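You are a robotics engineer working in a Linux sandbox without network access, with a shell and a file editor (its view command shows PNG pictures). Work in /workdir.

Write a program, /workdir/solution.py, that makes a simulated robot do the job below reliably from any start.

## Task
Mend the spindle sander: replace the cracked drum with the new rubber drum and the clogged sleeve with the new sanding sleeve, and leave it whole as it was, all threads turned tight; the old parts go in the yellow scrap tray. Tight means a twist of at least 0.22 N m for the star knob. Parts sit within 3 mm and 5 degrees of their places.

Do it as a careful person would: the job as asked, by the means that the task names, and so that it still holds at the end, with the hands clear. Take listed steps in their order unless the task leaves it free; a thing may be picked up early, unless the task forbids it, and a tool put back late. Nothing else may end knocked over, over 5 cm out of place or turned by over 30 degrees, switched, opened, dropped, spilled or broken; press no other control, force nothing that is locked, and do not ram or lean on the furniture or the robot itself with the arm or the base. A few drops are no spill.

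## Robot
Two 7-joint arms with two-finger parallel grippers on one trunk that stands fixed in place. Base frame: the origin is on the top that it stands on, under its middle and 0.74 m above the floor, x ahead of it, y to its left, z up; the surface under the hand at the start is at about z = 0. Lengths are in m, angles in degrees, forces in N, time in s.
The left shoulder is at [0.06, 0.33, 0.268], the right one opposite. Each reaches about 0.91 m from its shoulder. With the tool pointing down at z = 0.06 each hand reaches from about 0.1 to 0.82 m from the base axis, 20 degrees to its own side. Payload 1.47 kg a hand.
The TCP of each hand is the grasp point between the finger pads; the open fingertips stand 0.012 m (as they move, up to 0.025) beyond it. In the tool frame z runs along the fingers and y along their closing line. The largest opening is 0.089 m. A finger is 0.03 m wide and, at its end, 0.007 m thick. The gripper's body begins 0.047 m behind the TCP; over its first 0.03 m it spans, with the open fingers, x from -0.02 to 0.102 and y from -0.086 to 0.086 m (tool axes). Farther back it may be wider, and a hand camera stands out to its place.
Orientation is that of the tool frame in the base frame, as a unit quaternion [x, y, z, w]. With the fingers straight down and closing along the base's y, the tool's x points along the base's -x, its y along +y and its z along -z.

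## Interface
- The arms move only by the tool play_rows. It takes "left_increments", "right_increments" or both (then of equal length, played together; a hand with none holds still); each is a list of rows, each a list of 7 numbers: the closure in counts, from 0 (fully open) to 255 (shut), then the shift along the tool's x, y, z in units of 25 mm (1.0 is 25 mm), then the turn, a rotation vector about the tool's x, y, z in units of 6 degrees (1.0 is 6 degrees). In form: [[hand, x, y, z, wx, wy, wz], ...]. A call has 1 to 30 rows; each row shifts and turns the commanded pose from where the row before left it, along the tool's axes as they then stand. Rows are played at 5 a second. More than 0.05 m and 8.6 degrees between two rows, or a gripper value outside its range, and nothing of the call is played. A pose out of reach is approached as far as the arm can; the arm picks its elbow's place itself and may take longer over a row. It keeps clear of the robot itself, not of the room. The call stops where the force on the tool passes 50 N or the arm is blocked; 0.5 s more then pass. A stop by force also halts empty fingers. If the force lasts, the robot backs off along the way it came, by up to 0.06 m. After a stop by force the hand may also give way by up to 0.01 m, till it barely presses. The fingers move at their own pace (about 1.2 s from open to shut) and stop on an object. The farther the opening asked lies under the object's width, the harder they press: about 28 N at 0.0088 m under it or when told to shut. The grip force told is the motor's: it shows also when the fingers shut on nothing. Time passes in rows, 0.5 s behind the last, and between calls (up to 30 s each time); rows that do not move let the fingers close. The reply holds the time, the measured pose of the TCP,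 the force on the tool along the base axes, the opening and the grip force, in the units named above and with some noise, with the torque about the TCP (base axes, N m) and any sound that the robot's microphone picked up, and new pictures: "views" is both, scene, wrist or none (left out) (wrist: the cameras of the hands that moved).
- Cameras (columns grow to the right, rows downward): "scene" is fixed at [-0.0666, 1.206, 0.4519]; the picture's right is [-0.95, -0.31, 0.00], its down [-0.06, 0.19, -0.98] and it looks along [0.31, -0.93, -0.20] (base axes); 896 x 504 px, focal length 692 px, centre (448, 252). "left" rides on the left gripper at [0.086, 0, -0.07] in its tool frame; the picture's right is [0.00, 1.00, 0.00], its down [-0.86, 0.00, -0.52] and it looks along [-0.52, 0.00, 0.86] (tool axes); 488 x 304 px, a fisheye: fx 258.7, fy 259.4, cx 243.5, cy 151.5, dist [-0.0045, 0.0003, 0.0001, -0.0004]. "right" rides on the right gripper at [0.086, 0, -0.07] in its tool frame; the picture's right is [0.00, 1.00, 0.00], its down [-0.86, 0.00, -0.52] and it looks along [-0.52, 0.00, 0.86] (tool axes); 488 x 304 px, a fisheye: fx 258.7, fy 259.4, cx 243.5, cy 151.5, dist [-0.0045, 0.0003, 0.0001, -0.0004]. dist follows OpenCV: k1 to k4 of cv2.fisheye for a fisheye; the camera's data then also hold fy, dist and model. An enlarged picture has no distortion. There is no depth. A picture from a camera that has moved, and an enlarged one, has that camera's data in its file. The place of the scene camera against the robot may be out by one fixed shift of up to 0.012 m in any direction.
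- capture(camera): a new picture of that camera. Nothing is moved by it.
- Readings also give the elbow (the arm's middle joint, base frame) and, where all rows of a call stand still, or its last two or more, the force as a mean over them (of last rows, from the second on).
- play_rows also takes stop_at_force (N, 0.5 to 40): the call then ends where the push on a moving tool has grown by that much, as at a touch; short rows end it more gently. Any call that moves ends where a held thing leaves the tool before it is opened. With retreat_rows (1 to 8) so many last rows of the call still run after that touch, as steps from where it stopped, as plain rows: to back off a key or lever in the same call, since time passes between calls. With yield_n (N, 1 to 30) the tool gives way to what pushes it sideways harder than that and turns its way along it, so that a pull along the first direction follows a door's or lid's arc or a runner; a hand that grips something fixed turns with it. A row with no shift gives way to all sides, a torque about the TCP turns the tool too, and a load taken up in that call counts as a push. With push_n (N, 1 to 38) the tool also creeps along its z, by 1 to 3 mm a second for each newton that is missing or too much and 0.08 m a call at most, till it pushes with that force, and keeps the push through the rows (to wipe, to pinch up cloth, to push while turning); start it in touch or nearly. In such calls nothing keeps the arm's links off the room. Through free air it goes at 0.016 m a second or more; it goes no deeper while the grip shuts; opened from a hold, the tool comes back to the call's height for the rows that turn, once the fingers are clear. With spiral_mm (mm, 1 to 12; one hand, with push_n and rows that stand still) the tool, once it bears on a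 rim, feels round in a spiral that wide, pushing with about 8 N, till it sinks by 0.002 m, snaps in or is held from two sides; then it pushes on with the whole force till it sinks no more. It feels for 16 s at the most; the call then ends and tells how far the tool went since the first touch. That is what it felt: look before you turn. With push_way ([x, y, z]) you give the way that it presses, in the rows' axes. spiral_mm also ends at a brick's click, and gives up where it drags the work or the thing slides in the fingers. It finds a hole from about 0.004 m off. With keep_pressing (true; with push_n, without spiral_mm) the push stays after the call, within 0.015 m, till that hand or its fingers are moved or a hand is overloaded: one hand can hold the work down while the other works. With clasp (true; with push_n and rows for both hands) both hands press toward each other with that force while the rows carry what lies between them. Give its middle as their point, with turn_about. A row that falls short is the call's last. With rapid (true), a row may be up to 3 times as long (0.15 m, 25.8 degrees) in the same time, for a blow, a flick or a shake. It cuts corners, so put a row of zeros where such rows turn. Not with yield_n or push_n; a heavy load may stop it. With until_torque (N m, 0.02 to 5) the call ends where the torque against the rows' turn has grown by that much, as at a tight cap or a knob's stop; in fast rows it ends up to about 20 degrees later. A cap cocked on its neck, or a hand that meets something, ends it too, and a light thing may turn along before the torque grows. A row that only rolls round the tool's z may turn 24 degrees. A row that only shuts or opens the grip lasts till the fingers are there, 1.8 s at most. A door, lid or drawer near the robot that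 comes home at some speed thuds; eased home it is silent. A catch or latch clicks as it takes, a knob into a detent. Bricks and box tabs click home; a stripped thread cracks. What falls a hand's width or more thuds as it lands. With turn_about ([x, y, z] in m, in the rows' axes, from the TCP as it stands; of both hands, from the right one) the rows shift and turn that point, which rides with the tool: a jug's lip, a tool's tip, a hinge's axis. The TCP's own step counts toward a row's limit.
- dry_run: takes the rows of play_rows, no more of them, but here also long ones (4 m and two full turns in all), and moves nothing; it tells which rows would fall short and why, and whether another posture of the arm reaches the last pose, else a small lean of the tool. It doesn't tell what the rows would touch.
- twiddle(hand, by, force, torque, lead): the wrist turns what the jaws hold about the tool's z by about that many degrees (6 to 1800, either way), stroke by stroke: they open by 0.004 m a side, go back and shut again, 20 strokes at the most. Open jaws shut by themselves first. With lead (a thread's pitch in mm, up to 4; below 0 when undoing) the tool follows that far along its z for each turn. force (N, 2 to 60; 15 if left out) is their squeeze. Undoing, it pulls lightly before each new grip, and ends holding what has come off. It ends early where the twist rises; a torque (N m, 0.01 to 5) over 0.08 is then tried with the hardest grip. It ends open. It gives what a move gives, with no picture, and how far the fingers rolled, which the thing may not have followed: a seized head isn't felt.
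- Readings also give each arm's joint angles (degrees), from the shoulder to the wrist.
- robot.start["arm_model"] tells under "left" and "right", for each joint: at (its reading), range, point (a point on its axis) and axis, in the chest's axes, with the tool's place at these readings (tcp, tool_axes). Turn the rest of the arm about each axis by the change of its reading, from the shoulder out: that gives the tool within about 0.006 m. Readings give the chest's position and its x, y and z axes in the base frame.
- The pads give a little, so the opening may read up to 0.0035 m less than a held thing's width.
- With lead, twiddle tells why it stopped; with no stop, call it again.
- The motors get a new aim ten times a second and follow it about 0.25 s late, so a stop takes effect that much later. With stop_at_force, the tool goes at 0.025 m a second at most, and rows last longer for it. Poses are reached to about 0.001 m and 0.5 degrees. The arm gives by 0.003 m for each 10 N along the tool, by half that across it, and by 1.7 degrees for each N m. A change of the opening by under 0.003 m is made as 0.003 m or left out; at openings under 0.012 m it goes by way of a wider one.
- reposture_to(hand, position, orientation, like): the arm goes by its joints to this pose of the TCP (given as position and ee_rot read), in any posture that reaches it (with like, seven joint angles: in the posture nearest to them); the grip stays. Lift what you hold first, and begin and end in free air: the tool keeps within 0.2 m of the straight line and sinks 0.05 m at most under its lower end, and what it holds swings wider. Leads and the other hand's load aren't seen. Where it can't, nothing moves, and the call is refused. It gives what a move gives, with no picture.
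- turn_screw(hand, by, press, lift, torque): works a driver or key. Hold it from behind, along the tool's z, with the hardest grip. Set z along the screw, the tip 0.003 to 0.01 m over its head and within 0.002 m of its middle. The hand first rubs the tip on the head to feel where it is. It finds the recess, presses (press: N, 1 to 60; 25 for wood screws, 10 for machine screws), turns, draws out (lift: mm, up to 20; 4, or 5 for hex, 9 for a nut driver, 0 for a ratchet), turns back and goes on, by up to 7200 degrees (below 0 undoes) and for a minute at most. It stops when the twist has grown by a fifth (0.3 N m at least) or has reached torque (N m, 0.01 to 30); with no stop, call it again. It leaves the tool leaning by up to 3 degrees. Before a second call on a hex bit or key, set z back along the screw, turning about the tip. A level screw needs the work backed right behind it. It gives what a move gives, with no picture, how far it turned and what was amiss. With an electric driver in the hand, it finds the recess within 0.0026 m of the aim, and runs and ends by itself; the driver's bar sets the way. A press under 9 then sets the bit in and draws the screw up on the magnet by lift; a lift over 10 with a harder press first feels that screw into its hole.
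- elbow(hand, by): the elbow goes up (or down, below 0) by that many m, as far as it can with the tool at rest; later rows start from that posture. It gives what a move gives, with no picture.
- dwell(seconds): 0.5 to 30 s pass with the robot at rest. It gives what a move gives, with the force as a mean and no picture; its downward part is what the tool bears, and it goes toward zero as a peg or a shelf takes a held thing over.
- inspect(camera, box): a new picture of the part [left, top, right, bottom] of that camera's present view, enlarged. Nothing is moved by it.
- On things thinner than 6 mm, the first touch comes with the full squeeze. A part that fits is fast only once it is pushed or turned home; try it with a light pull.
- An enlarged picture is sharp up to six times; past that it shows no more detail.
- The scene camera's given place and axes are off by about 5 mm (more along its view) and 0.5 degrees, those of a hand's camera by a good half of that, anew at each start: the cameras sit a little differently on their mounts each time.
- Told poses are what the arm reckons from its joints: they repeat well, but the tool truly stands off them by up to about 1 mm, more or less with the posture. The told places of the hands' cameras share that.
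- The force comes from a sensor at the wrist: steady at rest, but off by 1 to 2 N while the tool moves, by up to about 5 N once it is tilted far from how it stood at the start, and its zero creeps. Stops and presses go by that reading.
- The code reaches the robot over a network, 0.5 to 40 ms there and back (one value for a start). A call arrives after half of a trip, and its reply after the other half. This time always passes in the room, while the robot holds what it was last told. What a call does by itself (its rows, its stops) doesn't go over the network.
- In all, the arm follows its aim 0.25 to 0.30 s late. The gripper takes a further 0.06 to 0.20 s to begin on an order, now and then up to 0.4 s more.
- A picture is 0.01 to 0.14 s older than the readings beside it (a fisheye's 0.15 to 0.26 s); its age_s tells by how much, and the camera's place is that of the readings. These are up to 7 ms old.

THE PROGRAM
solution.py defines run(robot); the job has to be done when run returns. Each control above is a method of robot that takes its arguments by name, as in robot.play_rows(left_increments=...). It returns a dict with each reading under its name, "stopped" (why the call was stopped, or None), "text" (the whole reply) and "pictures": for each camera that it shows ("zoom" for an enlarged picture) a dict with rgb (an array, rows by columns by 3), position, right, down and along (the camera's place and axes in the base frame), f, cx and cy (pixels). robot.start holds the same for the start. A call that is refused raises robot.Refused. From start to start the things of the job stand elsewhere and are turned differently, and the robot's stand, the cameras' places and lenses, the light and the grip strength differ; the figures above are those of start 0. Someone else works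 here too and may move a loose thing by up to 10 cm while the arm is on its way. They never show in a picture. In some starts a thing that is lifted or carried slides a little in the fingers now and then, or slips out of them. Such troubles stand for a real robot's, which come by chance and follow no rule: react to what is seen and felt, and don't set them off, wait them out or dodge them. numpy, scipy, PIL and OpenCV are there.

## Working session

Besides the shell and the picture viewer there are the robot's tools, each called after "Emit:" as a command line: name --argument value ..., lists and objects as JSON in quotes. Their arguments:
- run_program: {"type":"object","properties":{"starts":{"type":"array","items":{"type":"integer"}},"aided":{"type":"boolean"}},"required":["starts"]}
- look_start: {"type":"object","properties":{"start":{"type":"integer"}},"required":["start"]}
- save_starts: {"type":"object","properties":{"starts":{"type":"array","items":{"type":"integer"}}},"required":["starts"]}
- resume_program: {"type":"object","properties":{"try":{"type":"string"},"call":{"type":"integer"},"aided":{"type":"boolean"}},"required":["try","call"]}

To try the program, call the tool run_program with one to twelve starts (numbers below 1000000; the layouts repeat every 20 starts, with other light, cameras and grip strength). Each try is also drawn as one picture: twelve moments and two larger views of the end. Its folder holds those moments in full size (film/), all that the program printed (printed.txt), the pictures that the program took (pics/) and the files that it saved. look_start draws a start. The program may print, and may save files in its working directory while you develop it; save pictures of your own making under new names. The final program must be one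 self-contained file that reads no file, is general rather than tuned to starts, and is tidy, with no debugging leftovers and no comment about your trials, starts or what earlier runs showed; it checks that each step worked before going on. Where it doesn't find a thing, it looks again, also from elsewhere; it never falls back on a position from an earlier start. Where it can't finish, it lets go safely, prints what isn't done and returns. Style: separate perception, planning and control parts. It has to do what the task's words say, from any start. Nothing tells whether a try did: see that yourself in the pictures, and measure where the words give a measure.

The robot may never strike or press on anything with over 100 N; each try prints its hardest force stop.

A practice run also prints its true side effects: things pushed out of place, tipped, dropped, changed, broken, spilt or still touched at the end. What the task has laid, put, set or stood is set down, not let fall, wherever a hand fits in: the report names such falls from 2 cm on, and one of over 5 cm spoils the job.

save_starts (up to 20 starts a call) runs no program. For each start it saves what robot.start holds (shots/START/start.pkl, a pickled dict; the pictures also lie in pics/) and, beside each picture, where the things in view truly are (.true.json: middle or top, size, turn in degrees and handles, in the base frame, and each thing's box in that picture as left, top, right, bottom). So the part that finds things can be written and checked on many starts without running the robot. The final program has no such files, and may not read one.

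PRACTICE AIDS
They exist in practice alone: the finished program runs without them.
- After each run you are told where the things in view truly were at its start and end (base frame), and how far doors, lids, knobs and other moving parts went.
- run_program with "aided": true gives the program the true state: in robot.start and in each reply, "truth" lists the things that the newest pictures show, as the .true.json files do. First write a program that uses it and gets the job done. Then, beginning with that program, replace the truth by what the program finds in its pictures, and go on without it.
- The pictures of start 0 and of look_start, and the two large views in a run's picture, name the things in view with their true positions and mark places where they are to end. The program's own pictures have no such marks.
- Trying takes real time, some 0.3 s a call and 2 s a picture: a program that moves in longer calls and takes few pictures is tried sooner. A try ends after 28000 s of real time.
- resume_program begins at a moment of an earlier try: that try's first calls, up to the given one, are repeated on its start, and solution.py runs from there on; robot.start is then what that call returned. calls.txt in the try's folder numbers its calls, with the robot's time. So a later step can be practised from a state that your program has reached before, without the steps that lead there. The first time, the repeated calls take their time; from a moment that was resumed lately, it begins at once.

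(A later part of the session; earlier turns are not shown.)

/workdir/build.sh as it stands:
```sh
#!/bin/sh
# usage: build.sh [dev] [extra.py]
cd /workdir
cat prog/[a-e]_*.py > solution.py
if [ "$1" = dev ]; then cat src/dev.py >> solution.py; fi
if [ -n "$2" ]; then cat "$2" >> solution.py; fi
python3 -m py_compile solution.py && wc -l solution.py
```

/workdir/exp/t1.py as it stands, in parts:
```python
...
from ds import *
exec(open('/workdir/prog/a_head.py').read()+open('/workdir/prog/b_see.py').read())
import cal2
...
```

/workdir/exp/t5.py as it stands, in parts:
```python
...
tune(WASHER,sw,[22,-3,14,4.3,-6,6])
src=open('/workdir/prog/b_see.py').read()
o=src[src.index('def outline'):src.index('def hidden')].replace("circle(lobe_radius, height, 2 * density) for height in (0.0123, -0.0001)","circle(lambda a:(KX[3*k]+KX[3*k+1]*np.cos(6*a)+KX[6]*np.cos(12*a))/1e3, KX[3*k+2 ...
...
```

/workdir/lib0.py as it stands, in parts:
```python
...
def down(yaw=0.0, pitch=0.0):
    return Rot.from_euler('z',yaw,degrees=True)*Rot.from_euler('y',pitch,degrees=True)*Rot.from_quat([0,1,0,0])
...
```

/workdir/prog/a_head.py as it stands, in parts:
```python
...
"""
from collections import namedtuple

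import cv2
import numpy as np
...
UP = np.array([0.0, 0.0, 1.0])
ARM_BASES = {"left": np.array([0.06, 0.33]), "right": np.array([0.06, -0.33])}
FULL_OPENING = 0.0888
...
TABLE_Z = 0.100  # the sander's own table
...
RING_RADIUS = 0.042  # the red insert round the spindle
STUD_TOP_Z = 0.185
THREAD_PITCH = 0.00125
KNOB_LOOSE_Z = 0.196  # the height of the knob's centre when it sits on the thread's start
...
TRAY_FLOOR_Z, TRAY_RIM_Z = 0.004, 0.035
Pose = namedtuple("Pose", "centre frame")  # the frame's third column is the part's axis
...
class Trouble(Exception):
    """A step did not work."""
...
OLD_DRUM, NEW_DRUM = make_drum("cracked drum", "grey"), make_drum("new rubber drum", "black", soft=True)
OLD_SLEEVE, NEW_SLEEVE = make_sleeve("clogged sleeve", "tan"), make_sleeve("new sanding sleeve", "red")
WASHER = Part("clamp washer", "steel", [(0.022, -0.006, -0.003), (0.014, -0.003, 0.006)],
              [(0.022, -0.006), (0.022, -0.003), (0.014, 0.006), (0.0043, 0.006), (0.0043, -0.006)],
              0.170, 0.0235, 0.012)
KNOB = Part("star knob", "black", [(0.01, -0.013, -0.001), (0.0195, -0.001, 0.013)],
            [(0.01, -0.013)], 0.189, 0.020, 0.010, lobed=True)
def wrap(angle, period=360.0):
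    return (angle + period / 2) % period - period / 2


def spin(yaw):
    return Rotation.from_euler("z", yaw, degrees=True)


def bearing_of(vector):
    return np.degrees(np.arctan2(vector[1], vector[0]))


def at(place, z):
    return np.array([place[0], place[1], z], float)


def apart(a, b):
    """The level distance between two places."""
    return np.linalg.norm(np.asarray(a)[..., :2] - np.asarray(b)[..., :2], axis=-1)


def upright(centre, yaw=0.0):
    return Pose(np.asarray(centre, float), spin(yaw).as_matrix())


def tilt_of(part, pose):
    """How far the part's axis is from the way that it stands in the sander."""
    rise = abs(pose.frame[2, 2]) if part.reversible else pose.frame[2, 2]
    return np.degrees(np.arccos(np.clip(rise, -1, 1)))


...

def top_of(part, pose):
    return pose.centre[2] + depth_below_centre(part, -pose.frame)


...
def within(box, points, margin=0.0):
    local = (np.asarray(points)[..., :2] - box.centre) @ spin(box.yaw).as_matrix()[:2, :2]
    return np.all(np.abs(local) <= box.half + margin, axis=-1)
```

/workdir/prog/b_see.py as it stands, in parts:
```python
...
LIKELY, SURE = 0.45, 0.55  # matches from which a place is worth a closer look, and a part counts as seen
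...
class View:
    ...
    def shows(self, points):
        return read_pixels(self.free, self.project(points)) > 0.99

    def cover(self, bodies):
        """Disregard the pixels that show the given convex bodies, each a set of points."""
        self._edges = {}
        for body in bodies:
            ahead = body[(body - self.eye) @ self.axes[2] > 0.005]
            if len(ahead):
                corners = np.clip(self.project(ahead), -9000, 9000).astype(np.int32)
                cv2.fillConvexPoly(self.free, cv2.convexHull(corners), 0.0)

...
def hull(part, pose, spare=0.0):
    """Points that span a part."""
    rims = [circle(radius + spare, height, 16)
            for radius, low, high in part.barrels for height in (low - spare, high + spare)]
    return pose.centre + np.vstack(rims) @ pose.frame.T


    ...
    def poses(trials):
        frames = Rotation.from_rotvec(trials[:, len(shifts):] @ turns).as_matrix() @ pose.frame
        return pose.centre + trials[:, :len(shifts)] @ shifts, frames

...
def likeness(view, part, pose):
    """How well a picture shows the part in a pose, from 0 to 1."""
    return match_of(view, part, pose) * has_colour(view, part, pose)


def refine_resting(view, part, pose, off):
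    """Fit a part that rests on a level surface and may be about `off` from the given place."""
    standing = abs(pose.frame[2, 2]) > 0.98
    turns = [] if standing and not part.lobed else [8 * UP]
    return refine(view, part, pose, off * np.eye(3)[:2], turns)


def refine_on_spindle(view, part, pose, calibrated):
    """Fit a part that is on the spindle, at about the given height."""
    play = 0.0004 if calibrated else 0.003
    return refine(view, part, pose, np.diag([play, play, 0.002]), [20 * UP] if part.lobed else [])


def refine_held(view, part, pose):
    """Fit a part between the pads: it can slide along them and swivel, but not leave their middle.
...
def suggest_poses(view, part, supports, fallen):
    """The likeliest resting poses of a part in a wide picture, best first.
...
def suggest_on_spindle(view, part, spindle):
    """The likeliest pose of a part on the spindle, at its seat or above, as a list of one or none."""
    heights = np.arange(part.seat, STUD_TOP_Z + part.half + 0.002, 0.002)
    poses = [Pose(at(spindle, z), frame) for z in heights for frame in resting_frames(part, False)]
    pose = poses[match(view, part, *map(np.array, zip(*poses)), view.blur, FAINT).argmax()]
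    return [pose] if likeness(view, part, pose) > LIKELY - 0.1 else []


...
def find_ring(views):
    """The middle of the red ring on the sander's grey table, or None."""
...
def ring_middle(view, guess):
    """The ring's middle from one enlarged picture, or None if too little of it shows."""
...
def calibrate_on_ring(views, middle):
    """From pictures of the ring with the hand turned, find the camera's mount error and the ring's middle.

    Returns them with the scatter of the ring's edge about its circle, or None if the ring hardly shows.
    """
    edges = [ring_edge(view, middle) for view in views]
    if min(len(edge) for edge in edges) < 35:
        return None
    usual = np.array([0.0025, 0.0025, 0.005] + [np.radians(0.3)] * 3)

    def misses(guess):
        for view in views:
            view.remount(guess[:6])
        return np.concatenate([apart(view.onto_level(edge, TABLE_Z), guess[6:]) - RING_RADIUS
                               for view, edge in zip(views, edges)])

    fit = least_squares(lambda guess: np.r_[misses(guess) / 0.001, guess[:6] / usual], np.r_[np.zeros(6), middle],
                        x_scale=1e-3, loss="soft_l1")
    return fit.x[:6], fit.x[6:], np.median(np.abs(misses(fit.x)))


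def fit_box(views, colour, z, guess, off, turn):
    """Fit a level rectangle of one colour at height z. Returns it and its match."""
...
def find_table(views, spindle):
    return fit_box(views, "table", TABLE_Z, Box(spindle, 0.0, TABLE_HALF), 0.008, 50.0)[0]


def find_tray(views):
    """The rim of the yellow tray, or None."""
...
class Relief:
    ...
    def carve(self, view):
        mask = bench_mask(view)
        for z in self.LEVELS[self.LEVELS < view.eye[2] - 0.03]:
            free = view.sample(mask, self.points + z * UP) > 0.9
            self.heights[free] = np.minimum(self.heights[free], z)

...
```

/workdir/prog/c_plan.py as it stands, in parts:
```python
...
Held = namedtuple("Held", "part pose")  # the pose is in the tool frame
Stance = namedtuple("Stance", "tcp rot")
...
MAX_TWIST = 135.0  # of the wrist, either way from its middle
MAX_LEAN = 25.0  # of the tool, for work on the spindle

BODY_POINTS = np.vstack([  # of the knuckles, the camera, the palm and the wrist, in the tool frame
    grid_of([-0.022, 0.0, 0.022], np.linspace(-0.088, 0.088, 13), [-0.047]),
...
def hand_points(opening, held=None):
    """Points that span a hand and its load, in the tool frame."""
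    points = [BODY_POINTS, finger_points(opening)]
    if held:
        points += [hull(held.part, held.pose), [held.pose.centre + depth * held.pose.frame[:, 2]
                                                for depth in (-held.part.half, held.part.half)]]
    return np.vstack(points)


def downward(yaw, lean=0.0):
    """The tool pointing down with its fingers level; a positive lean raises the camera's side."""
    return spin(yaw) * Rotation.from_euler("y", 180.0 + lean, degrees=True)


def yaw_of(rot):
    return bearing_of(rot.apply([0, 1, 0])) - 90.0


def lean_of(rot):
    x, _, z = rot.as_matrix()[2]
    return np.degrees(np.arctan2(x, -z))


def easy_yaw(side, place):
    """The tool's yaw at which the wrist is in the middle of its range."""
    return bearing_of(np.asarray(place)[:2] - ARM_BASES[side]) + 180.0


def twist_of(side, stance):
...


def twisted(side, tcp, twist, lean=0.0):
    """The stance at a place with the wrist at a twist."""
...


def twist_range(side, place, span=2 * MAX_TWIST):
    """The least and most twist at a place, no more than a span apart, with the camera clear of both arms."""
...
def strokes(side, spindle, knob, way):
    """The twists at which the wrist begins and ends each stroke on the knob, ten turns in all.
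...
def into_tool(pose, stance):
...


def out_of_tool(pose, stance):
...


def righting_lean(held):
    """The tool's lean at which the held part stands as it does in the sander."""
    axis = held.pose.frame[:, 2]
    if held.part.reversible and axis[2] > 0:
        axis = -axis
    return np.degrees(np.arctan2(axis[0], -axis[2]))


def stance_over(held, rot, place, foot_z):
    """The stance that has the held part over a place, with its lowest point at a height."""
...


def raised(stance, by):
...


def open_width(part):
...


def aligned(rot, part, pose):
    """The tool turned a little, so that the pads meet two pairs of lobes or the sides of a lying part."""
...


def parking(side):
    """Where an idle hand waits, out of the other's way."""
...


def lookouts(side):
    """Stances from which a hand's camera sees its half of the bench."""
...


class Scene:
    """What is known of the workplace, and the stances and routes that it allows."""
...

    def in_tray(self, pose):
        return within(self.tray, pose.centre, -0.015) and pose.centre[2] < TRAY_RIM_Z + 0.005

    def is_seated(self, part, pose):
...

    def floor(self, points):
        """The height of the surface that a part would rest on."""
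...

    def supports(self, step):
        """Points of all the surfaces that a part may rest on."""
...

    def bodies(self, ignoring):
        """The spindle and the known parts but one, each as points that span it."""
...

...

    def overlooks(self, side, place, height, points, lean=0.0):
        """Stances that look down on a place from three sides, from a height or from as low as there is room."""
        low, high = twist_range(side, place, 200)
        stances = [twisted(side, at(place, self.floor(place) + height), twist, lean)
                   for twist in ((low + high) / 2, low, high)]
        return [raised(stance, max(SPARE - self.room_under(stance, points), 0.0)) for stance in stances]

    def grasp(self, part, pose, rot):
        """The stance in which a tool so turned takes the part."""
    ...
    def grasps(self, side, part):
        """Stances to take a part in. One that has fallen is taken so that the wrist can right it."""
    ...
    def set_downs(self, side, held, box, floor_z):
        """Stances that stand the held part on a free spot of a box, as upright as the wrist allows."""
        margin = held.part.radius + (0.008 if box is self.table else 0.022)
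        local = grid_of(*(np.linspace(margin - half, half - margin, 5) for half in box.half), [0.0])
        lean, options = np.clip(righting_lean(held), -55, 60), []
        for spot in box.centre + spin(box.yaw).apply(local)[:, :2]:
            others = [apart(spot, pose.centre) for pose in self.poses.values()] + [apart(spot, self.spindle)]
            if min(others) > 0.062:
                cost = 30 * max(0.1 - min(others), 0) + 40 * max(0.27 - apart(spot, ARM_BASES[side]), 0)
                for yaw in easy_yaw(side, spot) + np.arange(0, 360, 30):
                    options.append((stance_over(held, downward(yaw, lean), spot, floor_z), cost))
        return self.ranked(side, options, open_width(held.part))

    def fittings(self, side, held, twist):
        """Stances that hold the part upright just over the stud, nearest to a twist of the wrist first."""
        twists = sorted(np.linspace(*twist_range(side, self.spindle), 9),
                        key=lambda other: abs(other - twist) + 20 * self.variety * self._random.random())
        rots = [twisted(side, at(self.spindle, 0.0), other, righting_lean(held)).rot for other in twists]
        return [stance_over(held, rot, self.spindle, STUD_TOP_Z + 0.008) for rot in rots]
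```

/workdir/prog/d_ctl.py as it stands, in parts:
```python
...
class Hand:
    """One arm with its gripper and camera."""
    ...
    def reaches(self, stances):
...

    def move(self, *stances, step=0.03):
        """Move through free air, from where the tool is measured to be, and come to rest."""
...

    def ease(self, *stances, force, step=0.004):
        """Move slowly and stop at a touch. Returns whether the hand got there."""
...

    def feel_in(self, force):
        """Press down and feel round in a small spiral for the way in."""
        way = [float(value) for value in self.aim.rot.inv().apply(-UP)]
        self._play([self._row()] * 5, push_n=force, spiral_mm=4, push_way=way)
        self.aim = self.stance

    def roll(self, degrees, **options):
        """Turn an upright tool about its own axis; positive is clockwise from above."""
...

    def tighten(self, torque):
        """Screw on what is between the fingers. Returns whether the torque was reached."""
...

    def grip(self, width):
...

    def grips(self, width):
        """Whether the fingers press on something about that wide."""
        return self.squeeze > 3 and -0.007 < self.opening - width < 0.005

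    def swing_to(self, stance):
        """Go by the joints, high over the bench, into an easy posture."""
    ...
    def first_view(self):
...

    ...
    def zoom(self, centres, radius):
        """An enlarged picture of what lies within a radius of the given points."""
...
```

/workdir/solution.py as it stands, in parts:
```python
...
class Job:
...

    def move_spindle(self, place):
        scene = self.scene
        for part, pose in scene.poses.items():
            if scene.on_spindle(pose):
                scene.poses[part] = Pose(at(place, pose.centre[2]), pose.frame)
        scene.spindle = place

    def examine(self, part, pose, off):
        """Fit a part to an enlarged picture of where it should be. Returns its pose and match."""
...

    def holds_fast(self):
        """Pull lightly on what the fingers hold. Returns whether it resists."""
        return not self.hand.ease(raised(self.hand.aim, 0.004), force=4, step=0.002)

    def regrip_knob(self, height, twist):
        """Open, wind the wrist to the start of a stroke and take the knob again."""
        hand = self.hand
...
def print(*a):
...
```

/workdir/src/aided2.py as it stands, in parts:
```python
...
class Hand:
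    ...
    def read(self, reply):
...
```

```bash
cd /workdir; python3 - <<'EOF'
def edit(p, pairs):
    s=open(p).read()
    for a,b in pairs:
        assert s.count(a)==1, a
        s=s.replace(a,b)
    open(p,'w').write(s)
edit('prog/a_head.py', [('from collections import namedtuple\n','from collections import namedtuple\nfrom itertools import chain\n')])
edit('prog/c_plan.py', [
('''    axis = held.pose.frame[:, 2]
    if held.part.reversible and axis[2] > 0:
        axis = -axis
    return np.degrees(np.arctan2(axis[0], -axis[2]))
''','''    x, _, z = held.pose.frame[:, 2]
    middle = np.mean(RIGHTING_LEANS)
    return wrap(np.degrees(np.arctan2(x, -z)) - middle, 180 if held.part.reversible else 360) + middle
'''),
('''MAX_LEAN = 25.0  # of the tool, for work on the spindle
''','''MAX_LEAN = 25.0  # of the tool, for work on the spindle
RIGHTING_LEANS = (-55.0, 78.0)  # the tool's least and most lean when it stands a fallen part up
'''),
('''        lean, options = np.clip(righting_lean(held), -55, 60), []
''','''        wanted, options = np.clip(righting_lean(held), *RIGHTING_LEANS), []
'''),
('''                for yaw in easy_yaw(side, spot) + np.arange(0, 360, 30):
                    options.append((stance_over(held, downward(yaw, lean), spot, floor_z), cost))
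''','''                options += [(stance_over(held, downward(yaw, lean), spot, floor_z), cost + (wanted - lean) / 2)
                            for yaw in easy_yaw(side, spot) + np.arange(0, 360, 30)
                            for lean in {wanted, min(wanted, 60.0)}]
'''),
('20 * self.variety','10 * self.variety'),
('''    def overlooks(self, side, place, height, points, lean=0.0):''','''    def overlooks(self, side, place, height, points):'''),
('''        stances = [twisted(side, at(place, self.floor(place) + height), twist, lean)
                   for twist in ((low + high) / 2, low, high)]
''','''        tcp = at(place, self.floor(place) + height)
        stances = [twisted(side, tcp, twist) for twist in ((low + high) / 2, low, high)]
'''),
('''        points += [hull(held.part, held.pose), [held.pose.centre + depth * held.pose.frame[:, 2]
                                                for depth in (-held.part.half, held.part.half)]]
''','''        points += [hull(held.part, held.pose), ends_of(held.part, held.pose)]
'''),
])
edit('prog/a_head.py', [('''def top_of(''','''def ends_of(part, pose):
    return [pose.centre + sign * part.half * pose.frame[:, 2] for sign in (1, -1)]


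def top_of(''')])
edit('prog/d_ctl.py', [
('''    def grips(self, width):
        """Whether the fingers press on something about that wide."""
        return self.squeeze > 3 and -0.007 < self.opening - width < 0.005
''','''    def grips(self, width=None):
        """Whether the fingers press on something; if a width is given, on something about that wide."""
        return self.squeeze > 3 and (width is None or -0.007 < self.opening - width < 0.005)
'''),
('''    def feel_in(''','''    def holds_fast(self):
        """Pull lightly on what the fingers hold. Returns whether it resists."""
        self.ease(raised(self.aim, 0.004), force=4, step=0.002)
        return "force" in (self.hitch or "")

    def feel_in('''),
])
EOF
cat > prog/e_job.py <<'EOF'
# ======================================================================================
# The job
# ======================================================================================

TIGHT = 0.4  # N m; well over the 0.22 asked for
ATTEMPTS = 10  # for each part's way from one place to the next


class Job:
    def __init__(self, robot):
        self.scene = Scene()
        self.setbacks = (Trouble, robot.Refused)
        self.hands = {side: Hand(robot, side) for side in ARM_BASES}
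        self.hand = None  # the one at work; the other is parked
        self.last_seen = {}  # where each part was, to begin a search there
        self.ruled_out = []  # places where the part at hand seemed to be, but could not be taken
        self.tight = True

    # ---------------------------------------------------------------- getting about

    def use(self, side):
        """Put one hand to work, with the other out of its way."""
        if self.hand is not self.hands[side]:
            other = "left" if side == "right" else "right"
            self.hands[other].swing_to(parking(other))
            self.hand = self.hands[side]
            self.hand.swing_to(lookouts(side)[0])

    def route(self, goal):
        hand = self.hand
        return self.scene.route(hand.side, hand.aim, goal, hand_points(hand.asked, hand.held))

    def travel(self, goal):
        self.hand.move(*self.route(goal))

    def first_in_reach(self, stances, down=0.0):
        """The first of the stances that the arm can reach from above, with a little to spare."""
        for stance in stances[:60]:
            inward = spin(easy_yaw(self.hand.side, stance.tcp)).apply([0.006, 0, -down])
            if self.hand.reaches(self.route(raised(stance, 0.03)) + [stance, Stance(stance.tcp + inward, stance.rot)]):
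                return stance
        return None

    # ---------------------------------------------------------------- looking

    def look(self):
        view = self.hand.look()
        self.scene.relief.carve(view)
        return view

    def views_from_above(self):
        """Wide pictures from one lookout after another, by the hand at work and then by the other."""
        for side in sorted(self.hands, key=lambda side: self.hands[side] is not self.hand):
            self.use(side)
            self.hand.grip(FULL_OPENING)
            for stance in lookouts(side):
                way = [Stance(at(self.hand.aim.tcp, stance.tcp[2]), self.hand.aim.rot), stance]
                if self.hand.reaches(way):
                    self.hand.move(*way)
                    yield self.look()

    def views_over(self, place, height):
        """Wide pictures of a place from one side after another."""
        hand = self.hand
        if not hand.held:
            hand.grip(FULL_OPENING)
        for stance in self.scene.overlooks(hand.side, place, height, hand_points(hand.asked, hand.held)):
            if hand.reaches(self.route(stance)):
                self.travel(stance)
                yield self.look()

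    def locate(self, views):
        """Find the sander and the tray, adding pictures from above to the given ones."""
        scene = self.scene
        for count, view in enumerate(self.views_from_above(), 1):
            views.append(view)
            spindle, tray = find_ring(views), find_tray(views)
            if count >= 2 and spindle is not None and tray is not None:
                break
        else:
            raise Trouble("the sander or the tray is nowhere to be seen")
        scene.table, scene.tray = find_table(views, spindle), tray
        if scene.spindle is None or apart(spindle, scene.spindle) > 0.008:
            scene.move_spindle(spindle)
            for hand in self.hands.values():
                hand.spindle = None

    def survey(self):
        scene, views = self.scene, [hand.first_view() for hand in self.hands.values()]
        for view in views:
            scene.relief.carve(view)
        self.use("right")
        self.locate(views)
        for part in (OLD_DRUM, OLD_SLEEVE, WASHER, KNOB):
            scene.poses[part] = upright(at(scene.spindle, part.seat))
        for part in (NEW_SLEEVE, NEW_DRUM):
            view = views[-1] if np.array_equal(views[-1].tcp, self.hand.stance.tcp) else self.look()
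            scene.poses[part] = self.spot(part, view, standing_only=True) or self.search(part)

    def calibrate(self):
        """Look at the red ring from several sides, for the camera's mount and the spindle's exact place."""
        hand, scene = self.hand, self.scene
        hand.grip(FULL_OPENING)
        (low, high), views = twist_range(hand.side, scene.spindle, 180), []
        for z, twist in ((0.33, low), (0.33, high), (0.25, high), (0.25, (low + high) / 2), (0.25, low)):
            self.travel(twisted(hand.side, at(scene.spindle, z), twist))
            views.append(hand.zoom(at(scene.spindle, TABLE_Z), RING_RADIUS + 0.02))
            if z > 0.3:
                self.look()
        result = calibrate_on_ring(views, scene.spindle)
        if result is None:
            self.locate([])
            raise Trouble("the spindle's ring could not be measured")
        hand.mount, hand.spindle = result

    def examine(self, part, pose, off):
        """Fit a part to an enlarged picture of where it should be. Returns its pose and likeness."""
        view = self.hand.zoom(pose.centre, np.hypot(part.radius, part.half) + 0.008 + off)
        if self.scene.on_spindle(pose):
            pose = refine_on_spindle(view, part, pose, self.hand.spindle is not None)
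        else:
            view.cover(self.scene.bodies(part), nearer_than=np.linalg.norm(pose.centre - view.eye) + 0.02)
            pose = refine_resting(view, part, pose, off)
        return pose, likeness(view, part, pose)

    def confirm(self, part, expected, off=0.004):
        """Look closely at where a part should be, and note where it is. Raises if it isn't there."""
        self.scene.poses.pop(part, None)
        self.last_seen[part] = expected.centre
        pose, quality = self.examine(part, expected, off)
        if quality < SURE:
            raise Trouble("the %s is not where it was expected" % part.name)
        self.scene.poses[part] = pose
        return pose

    def spot(self, part, view, standing_only=False):
        """The pose in which a part shows in the wide picture just taken, or None.

        A less usual pose has to be clearly more like the picture than a usual one.
        """
        scene, best, bar = self.scene, None, SURE
        on_spindle = suggest_on_spindle(view, part, scene.spindle)
        view.cover(scene.bodies(part))
        kinds = [suggest_poses(view, part, scene.supports(0.004), fallen=False)]
        if not standing_only:
            kinds += [suggest_poses(view, part, scene.supports(0.005), fallen=True), on_spindle]
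        for guesses in kinds:
            guesses = [pose for pose in guesses if all(apart(pose.centre, place) > 0.015 for place in self.ruled_out)]
            fits = [self.examine(part, guess, 0.002) for guess in guesses[:3]]
            pose, quality = max(fits, key=lambda fit: fit[1], default=(None, 0.0))
            if quality > bar:
                best, bar = pose, quality + 0.06
        return best

    def search(self, part):
        """Look for a part round where it last was, then all over the bench, and go close to be sure of it."""
        nearby = self.views_over(self.last_seen[part], 0.22) if part in self.last_seen else []
        for view in chain(nearby, self.views_from_above()):
            pose = self.spot(part, view)
            if pose:
                close_view = next(self.views_over(pose.centre, 0.15), None)
                again = self.spot(part, close_view) if close_view else pose
                if again and apart(again.centre, pose.centre) < 0.03:
                    return again
        self.ruled_out.clear()
        self.locate([])
        raise Trouble("the %s is nowhere to be seen" % part.name)

    def check_hold(self):
        """Make sure that the part is still in the fingers."""
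        hand = self.hand
        if not hand.grips():
            part, hand.held = hand.held.part, None
            self.last_seen[part] = hand.stance.tcp
            raise Trouble("the %s has left the fingers" % part.name)

    def look_at_load(self, *also):
        """Measure how the part sits in the fingers now. Returns the picture."""
        hand = self.hand
        self.check_hold()
        part, pose = hand.held.part, out_of_tool(hand.held.pose, hand.stance)
        view = hand.zoom(ends_of(part, pose) + list(also), 0.04 if also else 0.03)
        pose, quality = refine_held(view, part, pose)
        if quality > SURE:
            hand.held = Held(part, into_tool(pose, hand.stance))
        return view

    def find_tray_again(self):
        trays = (find_tray([view]) for view in self.views_over(self.scene.tray.centre, 0.33))
        self.scene.tray = next(filter(None, trays), self.scene.tray)

    def check_tray(self):
        """Make sure that the tray is still under the hand."""
        tray, quality = fit_box([self.look()], "yellow", TRAY_RIM_Z, self.scene.tray, 0.015, 8.0)
        if quality < 0.25 or apart(tray.centre, self.scene.tray.centre) > 0.012:
            self.find_tray_again()
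            raise Trouble("the tray has been moved")

    # ---------------------------------------------------------------- taking and putting

    def choose_grasp(self, part):
        """Put a hand to work that can take the part, and return the stance for it."""
        scene, place = self.scene, self.scene.poses[part].centre
        if not within(scene.table, place):
            sides = sorted(self.hands, key=lambda side: apart(place, ARM_BASES[side]))
        elif part in (NEW_DRUM, NEW_SLEEVE):
            sides = sorted(self.hands, key=lambda side: self.hands[side] is not self.hand)
        else:
            sides = ["right", "left"]
        for side in sides:
            self.use(side)
            if self.hand.spindle is None:
                self.calibrate()
            scene.move_spindle(self.hand.spindle)
            self.hand.grip(open_width(part))
            stance = self.first_in_reach(scene.grasps(side, part))
            if stance:
                return stance
        self.ruled_out.append(scene.poses.pop(part).centre)
        raise Trouble("no hand can get at the %s" % part.name)

    def reach_round(self, part):
        """Bring open fingers round a part, looking at it again on the way down. Returns its pose."""
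        stance = self.choose_grasp(part)
        hand, scene = self.hand, self.scene
        planned = pose = scene.poses[part]
        for gap, off in ((0.05, 0.006), (0.012, 0.002)):
            top = max(top_of(part, pose), STUD_TOP_Z * scene.on_spindle(pose))
            hover = Stance(at(stance.tcp, top + gap + 0.027), stance.rot)
            if pose is planned:
                self.travel(hover)
            else:
                hand.move(hover, step=0.015)
            pose = self.confirm(part, pose, off)
            if apart(pose.centre, planned.centre) > 0.015:
                raise Trouble("the %s has been moved" % part.name)
            stance = scene.grasp(part, pose, aligned(stance.rot, part, pose))
        hand.move(Stance(at(stance.tcp, hover.tcp[2]), stance.rot))
        del scene.poses[part]
        if not hand.ease(stance, force=4) and hand.stance.tcp[2] > stance.tcp[2] + 0.002:
            raise Trouble("the fingers met something beside the %s" % part.name)
        return pose

    def close_on(self, part, pose):
        """Close the fingers and check by their opening what they hold."""
        hand = self.hand
        hand.grip(part.width - part.squeeze)
        by_hub, by_flange = hand.grips(part.width), hand.grips(2 * part.radius)
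        if not (by_hub or by_flange):
            self.ruled_out.append(pose.centre)
            raise Trouble("the fingers did not close on the %s" % part.name)
        if by_hub != by_flange and by_flange != (tilt_of(part, pose) > 90) and not self.scene.on_spindle(pose):
            self.scene.poses[part] = Pose(pose.centre, pose.frame * [1, -1, -1])
            raise Trouble("the %s lies the other way up" % part.name)
        in_tool = into_tool(pose, hand.stance)
        hand.held = Held(part, Pose(in_tool.centre * [1, 0, 1], in_tool.frame))

    def lift(self):
        """Raise the held part off its support, or right off the spindle. Returns whether it came free."""
        hand = self.hand
        pose = out_of_tool(hand.held.pose, hand.aim)
        to_top = STUD_TOP_Z + 0.008 + hand.held.part.half - pose.centre[2] if self.scene.on_spindle(pose) else 0.0
        came_free = hand.ease(raised(hand.aim, max(to_top, 0.01)), force=15, step=0.005)
        self.check_hold()
        return came_free

    def take(self, part):
        pose = self.reach_round(part)
        if part is KNOB and self.scene.on_spindle(pose):
            self.unscrew(pose)
        else:
            self.close_on(part, pose)
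        if not self.lift():
            raise Trouble("the %s does not come free" % part.name)

    def let_go(self):
        """Open, rise clear and see that the part stands where it was put."""
        hand = self.hand
        part, pose = hand.held.part, out_of_tool(hand.held.pose, hand.stance)
        hand.grip(hand.opening + 0.018)
        hand.held, self.last_seen[part] = None, pose.centre
        hand.move(raised(hand.aim, 0.06), step=0.012)
        if tilt_of(part, pose) < 25:
            height = pose.centre[2] if self.scene.on_spindle(pose) else self.scene.floor(pose.centre) + part.half
            self.confirm(part, upright(at(pose.centre, height), bearing_of(pose.frame[:, 0])))

    def set_down(self, box, floor_z):
        """Stand the held part on a free spot of the sander's table or of the tray."""
        hand, held = self.hand, self.hand.held
        stance = self.first_in_reach(self.scene.set_downs(hand.side, held, box, floor_z), 0.005)
        if stance is None:
            raise Trouble("there is no spot for the %s" % held.part.name)
        spot = out_of_tool(held.pose, stance).centre
        self.travel(raised(stance, 0.06 if box is self.scene.tray else 0.025))
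        self.look_at_load()
        if box is self.scene.tray:
            self.check_tray()
        lean = lean_of(stance.rot) + wrap(righting_lean(hand.held) - righting_lean(held), 180)
        stance = stance_over(hand.held, downward(yaw_of(stance.rot), lean), spot, floor_z)
        hand.move(Stance(at(stance.tcp, hand.aim.tcp[2]), stance.rot))
        if hand.ease(raised(stance, 0.006), force=4, step=0.005):
            hand.ease(raised(stance, -0.012), force=3, step=0.002)
        self.check_hold()
        if hand.stance.tcp[2] > stance.tcp[2] + 0.012:
            raise Trouble("something is in the way under the %s" % held.part.name)
        self.let_go()

    def line_up(self, twist):
        """Hold the part upright just over the stud, by what the camera shows of both."""
        hand, scene = self.hand, self.scene
        part = hand.held.part
        way_down = STUD_TOP_Z + 0.01 - part.seat + part.half
        stance = self.first_in_reach(scene.fittings(hand.side, hand.held, twist), way_down)
        if stance is None:
            raise Trouble("the %s cannot be brought over the spindle" % part.name)
        self.travel(raised(stance, 0.012))
        for _ in range(4):
            view = self.look_at_load(at(scene.spindle, TABLE_Z))
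            place = ring_middle(view, hand.spindle)
            rot = downward(yaw_of(stance.rot), righting_lean(hand.held))
            stance = stance_over(hand.held, rot, hand.spindle if place is None else place, STUD_TOP_Z + 0.008)
            error = max(apart(stance.tcp, hand.aim.tcp) / 0.001, abs(lean_of(rot) - lean_of(hand.aim.rot)))
            hand.move(stance, step=0.01)
            if error < 1.5:
                break

    def lower_on(self, height, force):
        """Lower the held part along the spindle till it rests with its centre at a height."""
        hand = self.hand

        def left_to_go():
            return out_of_tool(hand.held.pose, hand.stance).centre[2] - height

        for attempt in range(3):
            if attempt:
                hand.feel_in(8)
                self.check_hold()
            if left_to_go() < 0.008 or hand.ease(raised(hand.aim, 0.006 - left_to_go()), force=force):
                hand.ease(raised(hand.aim, -0.004 - left_to_go()), force=4, step=0.002)
            self.check_hold()
            if left_to_go() > 0.002:
                self.look_at_load()
            if left_to_go() < 0.002:
                return
        raise Trouble("the %s does not go down the spindle" % hand.held.part.name)

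    def slide_on(self):
        part = self.hand.held.part
        self.line_up(0.0)
        self.lower_on(part.seat, 8 if part.reversible else 4)
        self.let_go()

    # ---------------------------------------------------------------- the star knob

    def regrip_knob(self, height, twist):
        """Open, wind the wrist to the start of a stroke and take the knob again."""
        hand = self.hand
        hand.grip(KNOB.width + 0.012)
        hand.roll(twist_of(hand.side, hand.aim) - twist)
        hand.move(twisted(hand.side, at(hand.spindle, height + KNOB.reach), twist))
        hand.grip(KNOB.width - KNOB.squeeze)
        if not hand.grips(KNOB.width):
            raise Trouble("the fingers found no knob to turn")

    def unscrew(self, pose):
        """Turn the knob off stroke by stroke; it ends free in the fingers."""
        hand, height = self.hand, pose.centre[2]
        self.tight = False
        for start, end in strokes(hand.side, hand.spindle, pose, 1):
            self.regrip_knob(height, start)
            if not hand.roll(start - end):
                raise Trouble("the star knob could not be turned (%s)" % hand.hitch)
            rise = THREAD_PITCH * (end - start) / 360
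            hand.ease(raised(hand.aim, rise), force=15)
            height = min(height + rise, KNOB_LOOSE_Z)
            if not hand.holds_fast():
                pose = upright(hand.aim.tcp - KNOB.reach * UP, yaw_of(hand.aim.rot))
                hand.held = Held(KNOB, into_tool(pose, hand.aim))
                return
        raise Trouble("the star knob does not come off")

    def start_thread(self):
        """Turn the held knob about the stud and make sure that the thread has caught it."""
        hand, start = self.hand, self.hand.aim
        pivot, turn = at(hand.spindle, 0.0), twist_range(hand.side, hand.spindle)[0] - twist_of(hand.side, start)
        hand.ease(*[Stance(pivot + spin(angle).apply(start.tcp - pivot) + (angle / 360 * THREAD_PITCH - 0.0003) * UP,
                           spin(angle) * start.rot) for angle in np.linspace(0, turn, 16)], force=15)
        self.check_hold()
        if not hand.holds_fast():
            raise Trouble("the star knob has not caught its thread")

    def run_down(self):
        """Screw the knob down from where it sits on the stud, and tighten it."""
        pose = self.reach_round(KNOB)
        hand, height = self.hand, pose.centre[2]
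        for start, end in strokes(hand.side, hand.spindle, pose, -1):
            self.regrip_knob(height, start)
            height = max(height - THREAD_PITCH * (start - end) / 360, KNOB.seat)
            if not hand.roll(start - end, until_torque=0.1):
                self.tight = any(hand.tighten(TIGHT) for _ in range(4))
                break
        hand.grip(open_width(KNOB))
        hand.move(Stance(at(hand.spindle, hand.aim.tcp[2] + 0.05), hand.aim.rot), step=0.012)
        self.confirm(KNOB, upright(at(hand.spindle, KNOB.seat)))

    def screw_on(self):
        self.line_up(MAX_TWIST)
        self.lower_on(KNOB_LOOSE_Z, 4)
        self.start_thread()
        self.let_go()
        self.run_down()

    # ---------------------------------------------------------------- the whole

    def back_out(self):
        """Rise clear after a step that failed, and stand any held part on the sander's table."""
        hand = self.hand
        if not hand.held:
            hand.grip(max(hand.asked, hand.opening + 0.016))
            clear = raised(hand.aim, np.clip(0.4 - hand.aim.tcp[2], 0.001, 0.05))
            if not hand.ease(clear, force=15, step=0.005):
                middle = np.mean(twist_range(hand.side, clear.tcp))
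                hand.roll(np.clip(twist_of(hand.side, clear) - middle, -24, 24), stop_at_force=8)
                hand.ease(Stance(clear.tcp, hand.aim.rot), force=15, step=0.005)
        elif self.lift():
            self.set_down(self.scene.table, TABLE_Z)
        else:
            self.let_go()

    def recover(self):
        """Get the hand empty and clear. As a last resort, its load is lowered where it is."""
        for _ in range(3):
            try:
                return self.back_out()
            except self.setbacks as trouble:
                print("Backing out:", trouble)
                self.scene.variety += 1
        hand = self.hand
        if hand.held:
            hand.ease(Stance(at(hand.aim.tcp, 0.02), hand.aim.rot), force=4)
            self.last_seen[hand.held.part], hand.held = hand.stance.tcp, None
        self.back_out()

    def persist(self, attempt):
        """Repeat an attempt till it finds its work done."""
        self.scene.variety, self.ruled_out = 0, []
        for _ in range(ATTEMPTS):
            try:
                if attempt():
                    return
            except self.setbacks as trouble:
                print("Trying again:", trouble)
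                self.scene.variety += 1
                self.recover()
        raise Trouble("%d attempts were not enough" % ATTEMPTS)

    def bring(self, part, is_there, put, sides=("left", "right")):
        """Take a part and put it, till it is seen to be there.

        A part that has fallen over, or that the wrong hand had to fetch, is first stood on the table.
        """
        def attempt():
            if part not in self.scene.poses:
                self.scene.poses[part] = self.search(part)
            if is_there(self.scene.poses[part]):
                return True
            self.take(part)
            if abs(righting_lean(self.hand.held)) > MAX_LEAN or self.hand.side not in sides:
                self.set_down(self.scene.table, TABLE_Z)
            else:
                put()
            return False

        self.persist(attempt)

    def lay_aside(self, part):
        scene = self.scene
        self.bring(part, lambda pose: not scene.on_spindle(pose), lambda: self.set_down(scene.table, TABLE_Z))

    def scrap(self, part):
        scene = self.scene
        self.bring(part, scene.in_tray, lambda: self.set_down(scene.tray, TRAY_FLOOR_Z), ["right"])

    def mount(self, part):
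        self.bring(part, lambda pose: self.scene.is_seated(part, pose), self.slide_on)

    def fasten(self):
        self.bring(KNOB, lambda pose: self.tight and self.scene.is_seated(KNOB, pose), self.screw_on)

    def review_scrap(self):
        """Look into the tray once more, and put back an old part that isn't there."""
        self.use("right")
        self.find_tray_again()
        old_parts = (OLD_SLEEVE, OLD_DRUM)
        for part in old_parts:
            if self.examine(part, self.scene.poses[part], 0.003)[1] < SURE:
                del self.scene.poses[part]
        for part in old_parts:
            self.scrap(part)

    def steps(self):
        return [("find the sander, the tray and the new parts", self.survey),
                ("take off the star knob", lambda: self.lay_aside(KNOB)),
                ("take off the clamp washer", lambda: self.lay_aside(WASHER)),
                ("put the clogged sleeve in the tray", lambda: self.scrap(OLD_SLEEVE)),
                ("put the cracked drum in the tray", lambda: self.scrap(OLD_DRUM)),
                ("fit the new rubber drum", lambda: self.mount(NEW_DRUM)),
                ("fit the new sanding sleeve", lambda: self.mount(NEW_SLEEVE)),
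                ("refit the clamp washer", lambda: self.mount(WASHER)),
                ("screw the star knob on tight", self.fasten),
                ("see that both old parts are in the tray", self.review_scrap)]


def run(robot):
    job = Job(robot)
    steps = job.steps()
    try:
        while steps:
            steps[0][1]()
            print("Done:", steps.pop(0)[0])
    except job.setbacks as trouble:
        print("Giving up:", trouble)
        print("Not done:", "; ".join(name for name, _ in steps))
EOF
python3 - <<'EOF'
def edit(p, pairs):
    s=open(p).read()
    for a,b in pairs:
        assert s.count(a)==1, a
        s=s.replace(a,b)
    open(p,'w').write(s)
edit('/workdir/prog/b_see.py', [
('''    def cover(self, bodies):
        """Disregard the pixels that show the given convex bodies, each a set of points."""
        self._edges = {}
        for body in bodies:
            ahead = body[(body - self.eye) @ self.axes[2] > 0.005]
            if len(ahead):
''','''    def cover(self, bodies, nearer_than=np.inf):
        """Disregard the pixels that show the given convex bodies, each a set of points."""
        self._edges = {}
        for body in bodies:
            ahead = body[(body - self.eye) @ self.axes[2] > 0.005]
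            if len(ahead) and np.linalg.norm(body.mean(0) - self.eye) < nearer_than:
'''),
('''    Returns them with the scatter of the ring's edge about its circle, or None if the ring hardly shows.
''','''    Returns None if the ring hardly shows, or if its edge does not come out round.
'''),
('''    return fit.x[:6], fit.x[6:], np.median(np.abs(misses(fit.x)))
''','''    return (fit.x[:6], fit.x[6:]) if np.median(np.abs(misses(fit.x))) < 0.0005 else None
''')])
edit('/workdir/prog/c_plan.py', [
('''    def in_tray(''','''    def move_spindle(self, place):
        """Note a better place for the spindle, and so for what is on it."""
        for part, pose in self.poses.items():
            if self.on_spindle(pose):
                self.poses[part] = Pose(at(place, pose.centre[2]), pose.frame)
        self.spindle = place

    def in_tray(''')])
EOF
grep -h "force on the tool" runs/014_start0/log.txt | head -2 | cut -c1-330; ./build.sh dev; python3 -m pyflakes solution.py 2>&1 | head
```

```text
  #50 r play_ro {'stop_at_force': 4} t68 p[0.265, 0.03, 0.2093] yaw-29 F[-0.9, 0.3, -0.5] M[-0.01, 0.08, 0.03] o0.0392 g25 J[52, -9, 7, 130, 1, 59, -91] stopped in row 3 (right hand): the force on the tool changed by as much as was asked; the commanded pose now l 
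  #57 r play_ro {'stop_at_force': 4} t80 p[0.2651, 0.0299, 0.2103] yaw-29 F[-1.0, 0.3, 0.2] M[-0.01, -0.01, 0.04] o0.0392 g25 J[48, -9, 11, 130, 2, 59, -92] stopped in row 3 (right hand): the force on the tool changed by as much as was asked; the commanded pose now l 
1615 solution.py
python3.13: No module named pyflakes
```

```bash
cd /workdir; python3 - <<'EOF'
def edit(p, pairs):
    s=open(p).read()
    for a,b in pairs:
        assert s.count(a)==1, a
        s=s.replace(a,b)
    open(p,'w').write(s)
edit('prog/e_job.py', [
('''        self.hand = None  # the one at work; the other is parked
''','''        self.hand = self.hands["right"]  # the one at work
        self.parked = None  # the side of the other one, once it is out of the way
'''),
('''        if self.hand is not self.hands[side]:
            other = "left" if side == "right" else "right"
            self.hands[other].swing_to(parking(other))
            self.hand = self.hands[side]
            self.hand.swing_to(lookouts(side)[0])
''','''        other = "left" if side == "right" else "right"
        if self.parked != other:
            self.parked = None
            for name, stance in ((other, parking(other)), (side, lookouts(side)[0])):
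                self.hand = self.hands[name]
                self.hand.swing_to(stance)
            self.parked = other
'''),
('''        self.use("right")
        self.locate(views)
''','''        self.locate(views)
'''),
('''            view = views[-1] if np.array_equal(views[-1].tcp, self.hand.stance.tcp) else self.look()
            scene.poses[part] = self.spot(part, view, standing_only=True) or self.search(part)
''','''            scene.poses[part] = self.spot(part, self.look(), standing_only=True) or self.search(part)
        return True
'''),
('''("find the sander, the tray and the new parts", self.survey)''','''("find the sander, the tray and the new parts", lambda: self.persist(self.survey))'''),
])
EOF
./build.sh dev; cat exp/r1.py
```

```text
1617 solution.py
import sys; sys.path.insert(0, '/workdir')
import replay, numpy as np, pickle, cv2
run = sys.argv[1]
G = replay.module(run); out = []
def examine(self, part, pose, off):
    view = self.hand.zoom(pose.centre, np.hypot(part.radius, part.half) + 0.008 + off)
    on = self.scene.on_spindle(pose)
    if on: fit, q = G['refine_on_spindle'](view, part, pose, self.hand.spindle is not None)
    else: fit, q = G['refine_resting'](view, part, pose, off)
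    c = G['colour_share'](view, part, fit)
    t = G['ROBOT'].truth(part.name)
    err = np.linalg.norm(fit.centre - t['centre']) * 1000 if t else -1
    out.append(dict(run=run, n=G['ROBOT'].n, part=part.name, on=on, guess=tuple(pose), fit=tuple(fit), q=q, c=c, err=err, off=off, truth=t, mount=self.hand.mount.copy(), cal=self.hand.spindle is not None, side=self.hand.side))
    return fit, q if c > 0.5 else 0.0
G['Job'].examine = examine
G['print'] = lambda *a: None
replay.play(run, G)
pickle.dump(out, open('/workdir/exp/ex_%s.pkl' % run, 'wb'))
```

Emit:
run_program --starts '[30,32,37,47,54]' --aided true

```text
start 30: the program ran to its end; ended at 637 s after 455 calls; force stops 0; side effects: none; picture: runs/017_start30/film.png
truly, at the start (base frame, m): new rubber drum middle [0.363, 0.388, 0.03], turned -111.0 degrees; new sanding sleeve middle [0.275, 0.362, 0.03], turned -60.0 degrees; clamp washer middle [0.215, 0.13, 0.17], turned -90.0 degrees; star knob middle [0.215, 0.13, 0.189], turned -90.0 degrees; clogged sleeve middle [0.215, 0.13, 0.134], turned -90.0 degrees; yellow scrap tray top [0.22, -0.125, 0.004], turned -90.0 degrees; oil can middle [0.58, 0.57, 0.093], turned -70.0 degrees; leaflet middle [0.505, -0.103, 0.133], turned -91.0 degrees; spindle sander middle [0.22, 0.13, 0.093], turned -90.0 degrees
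truly, at the end (base frame, m): new rubber drum middle [0.215, 0.13, 0.134], turned -174.0 degrees; new sanding sleeve middle [0.216, 0.13, 0.134], turned -119.0 degrees; clamp washer middle [0.215, 0.13, 0.17], turned -98.0 degrees; star knob middle [0.215, 0.13, 0.189], turned -102.0 degrees; cracked drum middle [0.258, -0.173, 0.034], turned -123.0 degrees; clogged sleeve middle [0.223, -0.1, 0.034], turned -107.0 degrees; yellow scrap tray top [0.22, -0.125, 0.004], turned -90.0 degrees; yellow scrap tray middle [0.22, -0.125, 0.018], turned -90.0 degrees; leaflet middle [0.505, -0.103, 0.133], turned -91.0 degrees; spindle sander middle [0.22, 0.13, 0.093], turned -90.0 degrees
Done: find the sander, the tray and the new parts
Done: take off the star knob
Done: take off the clamp washer
Done: put the clogged sleeve in the tray
Done: put the cracked drum in the tray
Done: fit the new rubber drum
Done: fit the new sanding sleeve
Done: refit the clamp washer
Done: screw the star knob on tight
Done: see that both old parts are in the tray

start 32: the program ran to its end; ended at 550 s after 357 calls; force stops 0; side effects: none; picture: runs/017_start32/film.png
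truly, at the start (base frame, m): new rubber drum middle [0.166, 0.243, 0.03], turned -37.0 degrees; new sanding sleeve middle [0.276, 0.211, 0.03], turned -132.0 degrees; clamp washer middle [0.265, 0.03, 0.17], turned -90.0 degrees; star knob middle [0.265, 0.03, 0.189], turned -90.0 degrees; clogged sleeve middle [0.265, 0.03, 0.134], turned -90.0 degrees; yellow scrap tray top [0.27, -0.225, 0.004], turned -90.0 degrees; leaflet middle [0.568, -0.195, 0.133], turned -93.0 degrees; spindle sander middle [0.27, 0.03, 0.093], turned -90.0 degrees
truly, at the end (base frame, m): new rubber drum middle [0.265, 0.03, 0.134], turned -69.0 degrees; new sanding sleeve middle [0.265, 0.03, 0.134], turned 97.0 degrees; clamp washer middle [0.265, 0.03, 0.17], turned -89.0 degrees; star knob middle [0.265, 0.03, 0.189], turned 107.0 degrees; cracked drum middle [0.305, -0.277, 0.034], turned -139.0 degrees; clogged sleeve middle [0.304, -0.204, 0.034], turned -123.0 degrees; yellow scrap tray top [0.27, -0.225, 0.004], turned -90.0 degrees; yellow scrap tray middle [0.27, -0.225, 0.018], turned -90.0 degrees; spindle sander middle [0.27, 0.03, 0.093], turned -90.0 degrees; leaflet middle [0.568, -0.195, 0.133], turned -93.0 degrees
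Done: find the sander, the tray and the new parts
Done: take off the star knob
Done: take off the clamp washer
Done: put the clogged sleeve in the tray
Done: put the cracked drum in the tray
Done: fit the new rubber drum
Done: fit the new sanding sleeve
Done: refit the clamp washer
Done: screw the star knob on tight
Done: see that both old parts are in the tray

start 37: the program ran to its end; ended at 770 s after 587 calls; force stops 0; side effects: none; picture: runs/017_start37/film.png
truly, at the start (base frame, m): new rubber drum middle [0.166, 0.236, 0.03], turned 98.0 degrees; new sanding sleeve middle [0.304, 0.265, 0.03], turned -27.0 degrees; clamp washer middle [0.215, 0.03, 0.17], turned -90.0 degrees; star knob middle [0.215, 0.03, 0.189], turned -90.0 degrees; clogged sleeve middle [0.215, 0.03, 0.134], turned -90.0 degrees; yellow scrap tray top [0.22, -0.225, 0.004], turned -90.0 degrees; leaflet middle [0.453, -0.298, 0.133], turned -89.0 degrees; spindle sander middle [0.22, 0.03, 0.093], turned -90.0 degrees
truly, at the end (base frame, m): new rubber drum middle [0.1, 0.19, 0.03], turned 97.0 degrees; new sanding sleeve middle [0.304, 0.265, 0.03], turned -27.0 degrees; clamp washer middle [0.181, 0.119, 0.106], turned -75.0 degrees; star knob middle [0.274, 0.124, 0.113], turned 6.0 degrees; cracked drum middle [0.234, -0.272, 0.034], turned -139.0 degrees; clogged sleeve middle [0.249, -0.176, 0.034], turned -118.0 degrees; yellow scrap tray top [0.22, -0.225, 0.004], turned -90.0 degrees; leaflet middle [0.453, -0.298, 0.133], turned -89.0 degrees; spindle sander middle [0.22, 0.03, 0.093], turned -90.0 degrees
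Done: find the sander, the tray and the new parts
Done: take off the star knob
Done: take off the clamp washer
Done: put the clogged sleeve in the tray
Done: put the cracked drum in the tray
Trying again: the new rubber drum is not where it was expected
Trying again: no hand can get at the new rubber drum
Trying again: no hand can get at the new rubber drum
Trying again: the new rubber drum is nowhere to be seen
Trying again: no hand can get at the new rubber drum
Trying again: the new rubber drum is nowhere to be seen
Trying again: no hand can get at the new rubber drum
Trying again: no hand can get at the new rubber drum
Trying again: the new rubber drum is nowhere to be seen
Trying again: no hand can get at the new rubber drum
Giving up: 10 attempts were not enough
Not done: fit the new rubber drum; fit the new sanding sleeve; refit the clamp washer; screw the star knob on tight; see that both old parts are in the tray

start 47: the program ran to its end; ended at 569 s after 369 calls; force stops 0; side effects: none; picture: runs/017_start47/film.png
truly, at the start (base frame, m): new rubber drum middle [0.257, 0.127, 0.03], turned -147.0 degrees; new sanding sleeve middle [0.328, 0.238, 0.03], turned -1.0 degrees; clamp washer middle [0.265, -0.07, 0.17], turned -90.0 degrees; star knob middle [0.265, -0.07, 0.189], turned -90.0 degrees; clogged sleeve middle [0.265, -0.07, 0.134], turned -90.0 degrees; yellow scrap tray top [0.27, -0.325, 0.004], turned -90.0 degrees; leaflet middle [0.531, -0.176, 0.133], turned -98.0 degrees; spindle sander middle [0.27, -0.07, 0.093], turned -90.0 degrees
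truly, at the end (base frame, m): new rubber drum middle [0.265, -0.07, 0.134], turned 99.0 degrees; new sanding sleeve middle [0.264, -0.07, 0.134], turned -48.0 degrees; clamp washer middle [0.266, -0.07, 0.17], turned -91.0 degrees; star knob middle [0.265, -0.07, 0.189], turned 101.0 degrees; cracked drum middle [0.305, -0.277, 0.034], turned 171.0 degrees; clogged sleeve middle [0.303, -0.373, 0.034], turned -151.0 degrees; yellow scrap tray top [0.271, -0.325, 0.004], turned -90.0 degrees; yellow scrap tray middle [0.271, -0.325, 0.018], turned -90.0 degrees; spindle sander middle [0.27, -0.07, 0.093], turned -90.0 degrees; leaflet middle [0.531, -0.176, 0.133], turned -98.0 degrees
Done: find the sander, the tray and the new parts
Done: take off the star knob
Trying again: the right hand was stopped on its way (stopped in row 3 (right hand): the held thing left the tool; the commanded pose is now the measured one)
Backing out: the clamp washer has left the fingers
Done: take off the clamp washer
Done: put the clogged sleeve in the tray
Done: put the cracked drum in the tray
Done: fit the new rubber drum
Done: fit the new sanding sleeve
Done: refit the clamp washer
Done: screw the star knob on tight
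Done: see that both old parts are in the tray

start 54: the program ran to its end; ended at 548 s after 355 calls; force stops 0; side effects: none; picture: runs/017_start54/film.png
truly, at the start (base frame, m): new rubber drum middle [0.199, 0.302, 0.03], turned 83.0 degrees; new sanding sleeve middle [0.3, 0.279, 0.03], turned -62.0 degrees; clamp washer middle [0.165, 0.08, 0.17], turned -90.0 degrees; star knob middle [0.165, 0.08, 0.189], turned -90.0 degrees; clogged sleeve middle [0.165, 0.08, 0.134], turned -90.0 degrees; yellow scrap tray top [0.17, -0.175, 0.004], turned -90.0 degrees; leaflet middle [0.449, -0.121, 0.133], turned -82.0 degrees; oil can middle [0.53, 0.52, 0.093], turned -70.0 degrees
truly, at the end (base frame, m): new rubber drum middle [0.165, 0.08, 0.134], turned 28.0 degrees; new sanding sleeve middle [0.165, 0.08, 0.134], turned -132.0 degrees; clamp washer middle [0.165, 0.08, 0.17], turned -165.0 degrees; star knob middle [0.165, 0.08, 0.189], turned 121.0 degrees; cracked drum middle [0.137, -0.147, 0.034], turned -157.0 degrees; clogged sleeve middle [0.203, -0.172, 0.034], turned -117.0 degrees; yellow scrap tray top [0.17, -0.175, 0.004], turned -90.0 degrees; yellow scrap tray middle [0.17, -0.175, 0.018], turned -90.0 degrees; leaflet middle [0.449, -0.121, 0.133], turned -82.0 degrees; spindle sander middle [0.17, 0.08, 0.093], turned -90.0 degrees
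Done: find the sander, the tray and the new parts
Done: take off the star knob
Done: take off the clamp washer
Done: put the clogged sleeve in the tray
Done: put the cracked drum in the tray
Done: fit the new rubber drum
Done: fit the new sanding sleeve
Done: refit the clamp washer
Done: screw the star knob on tight
Done: see that both old parts are in the tray
```

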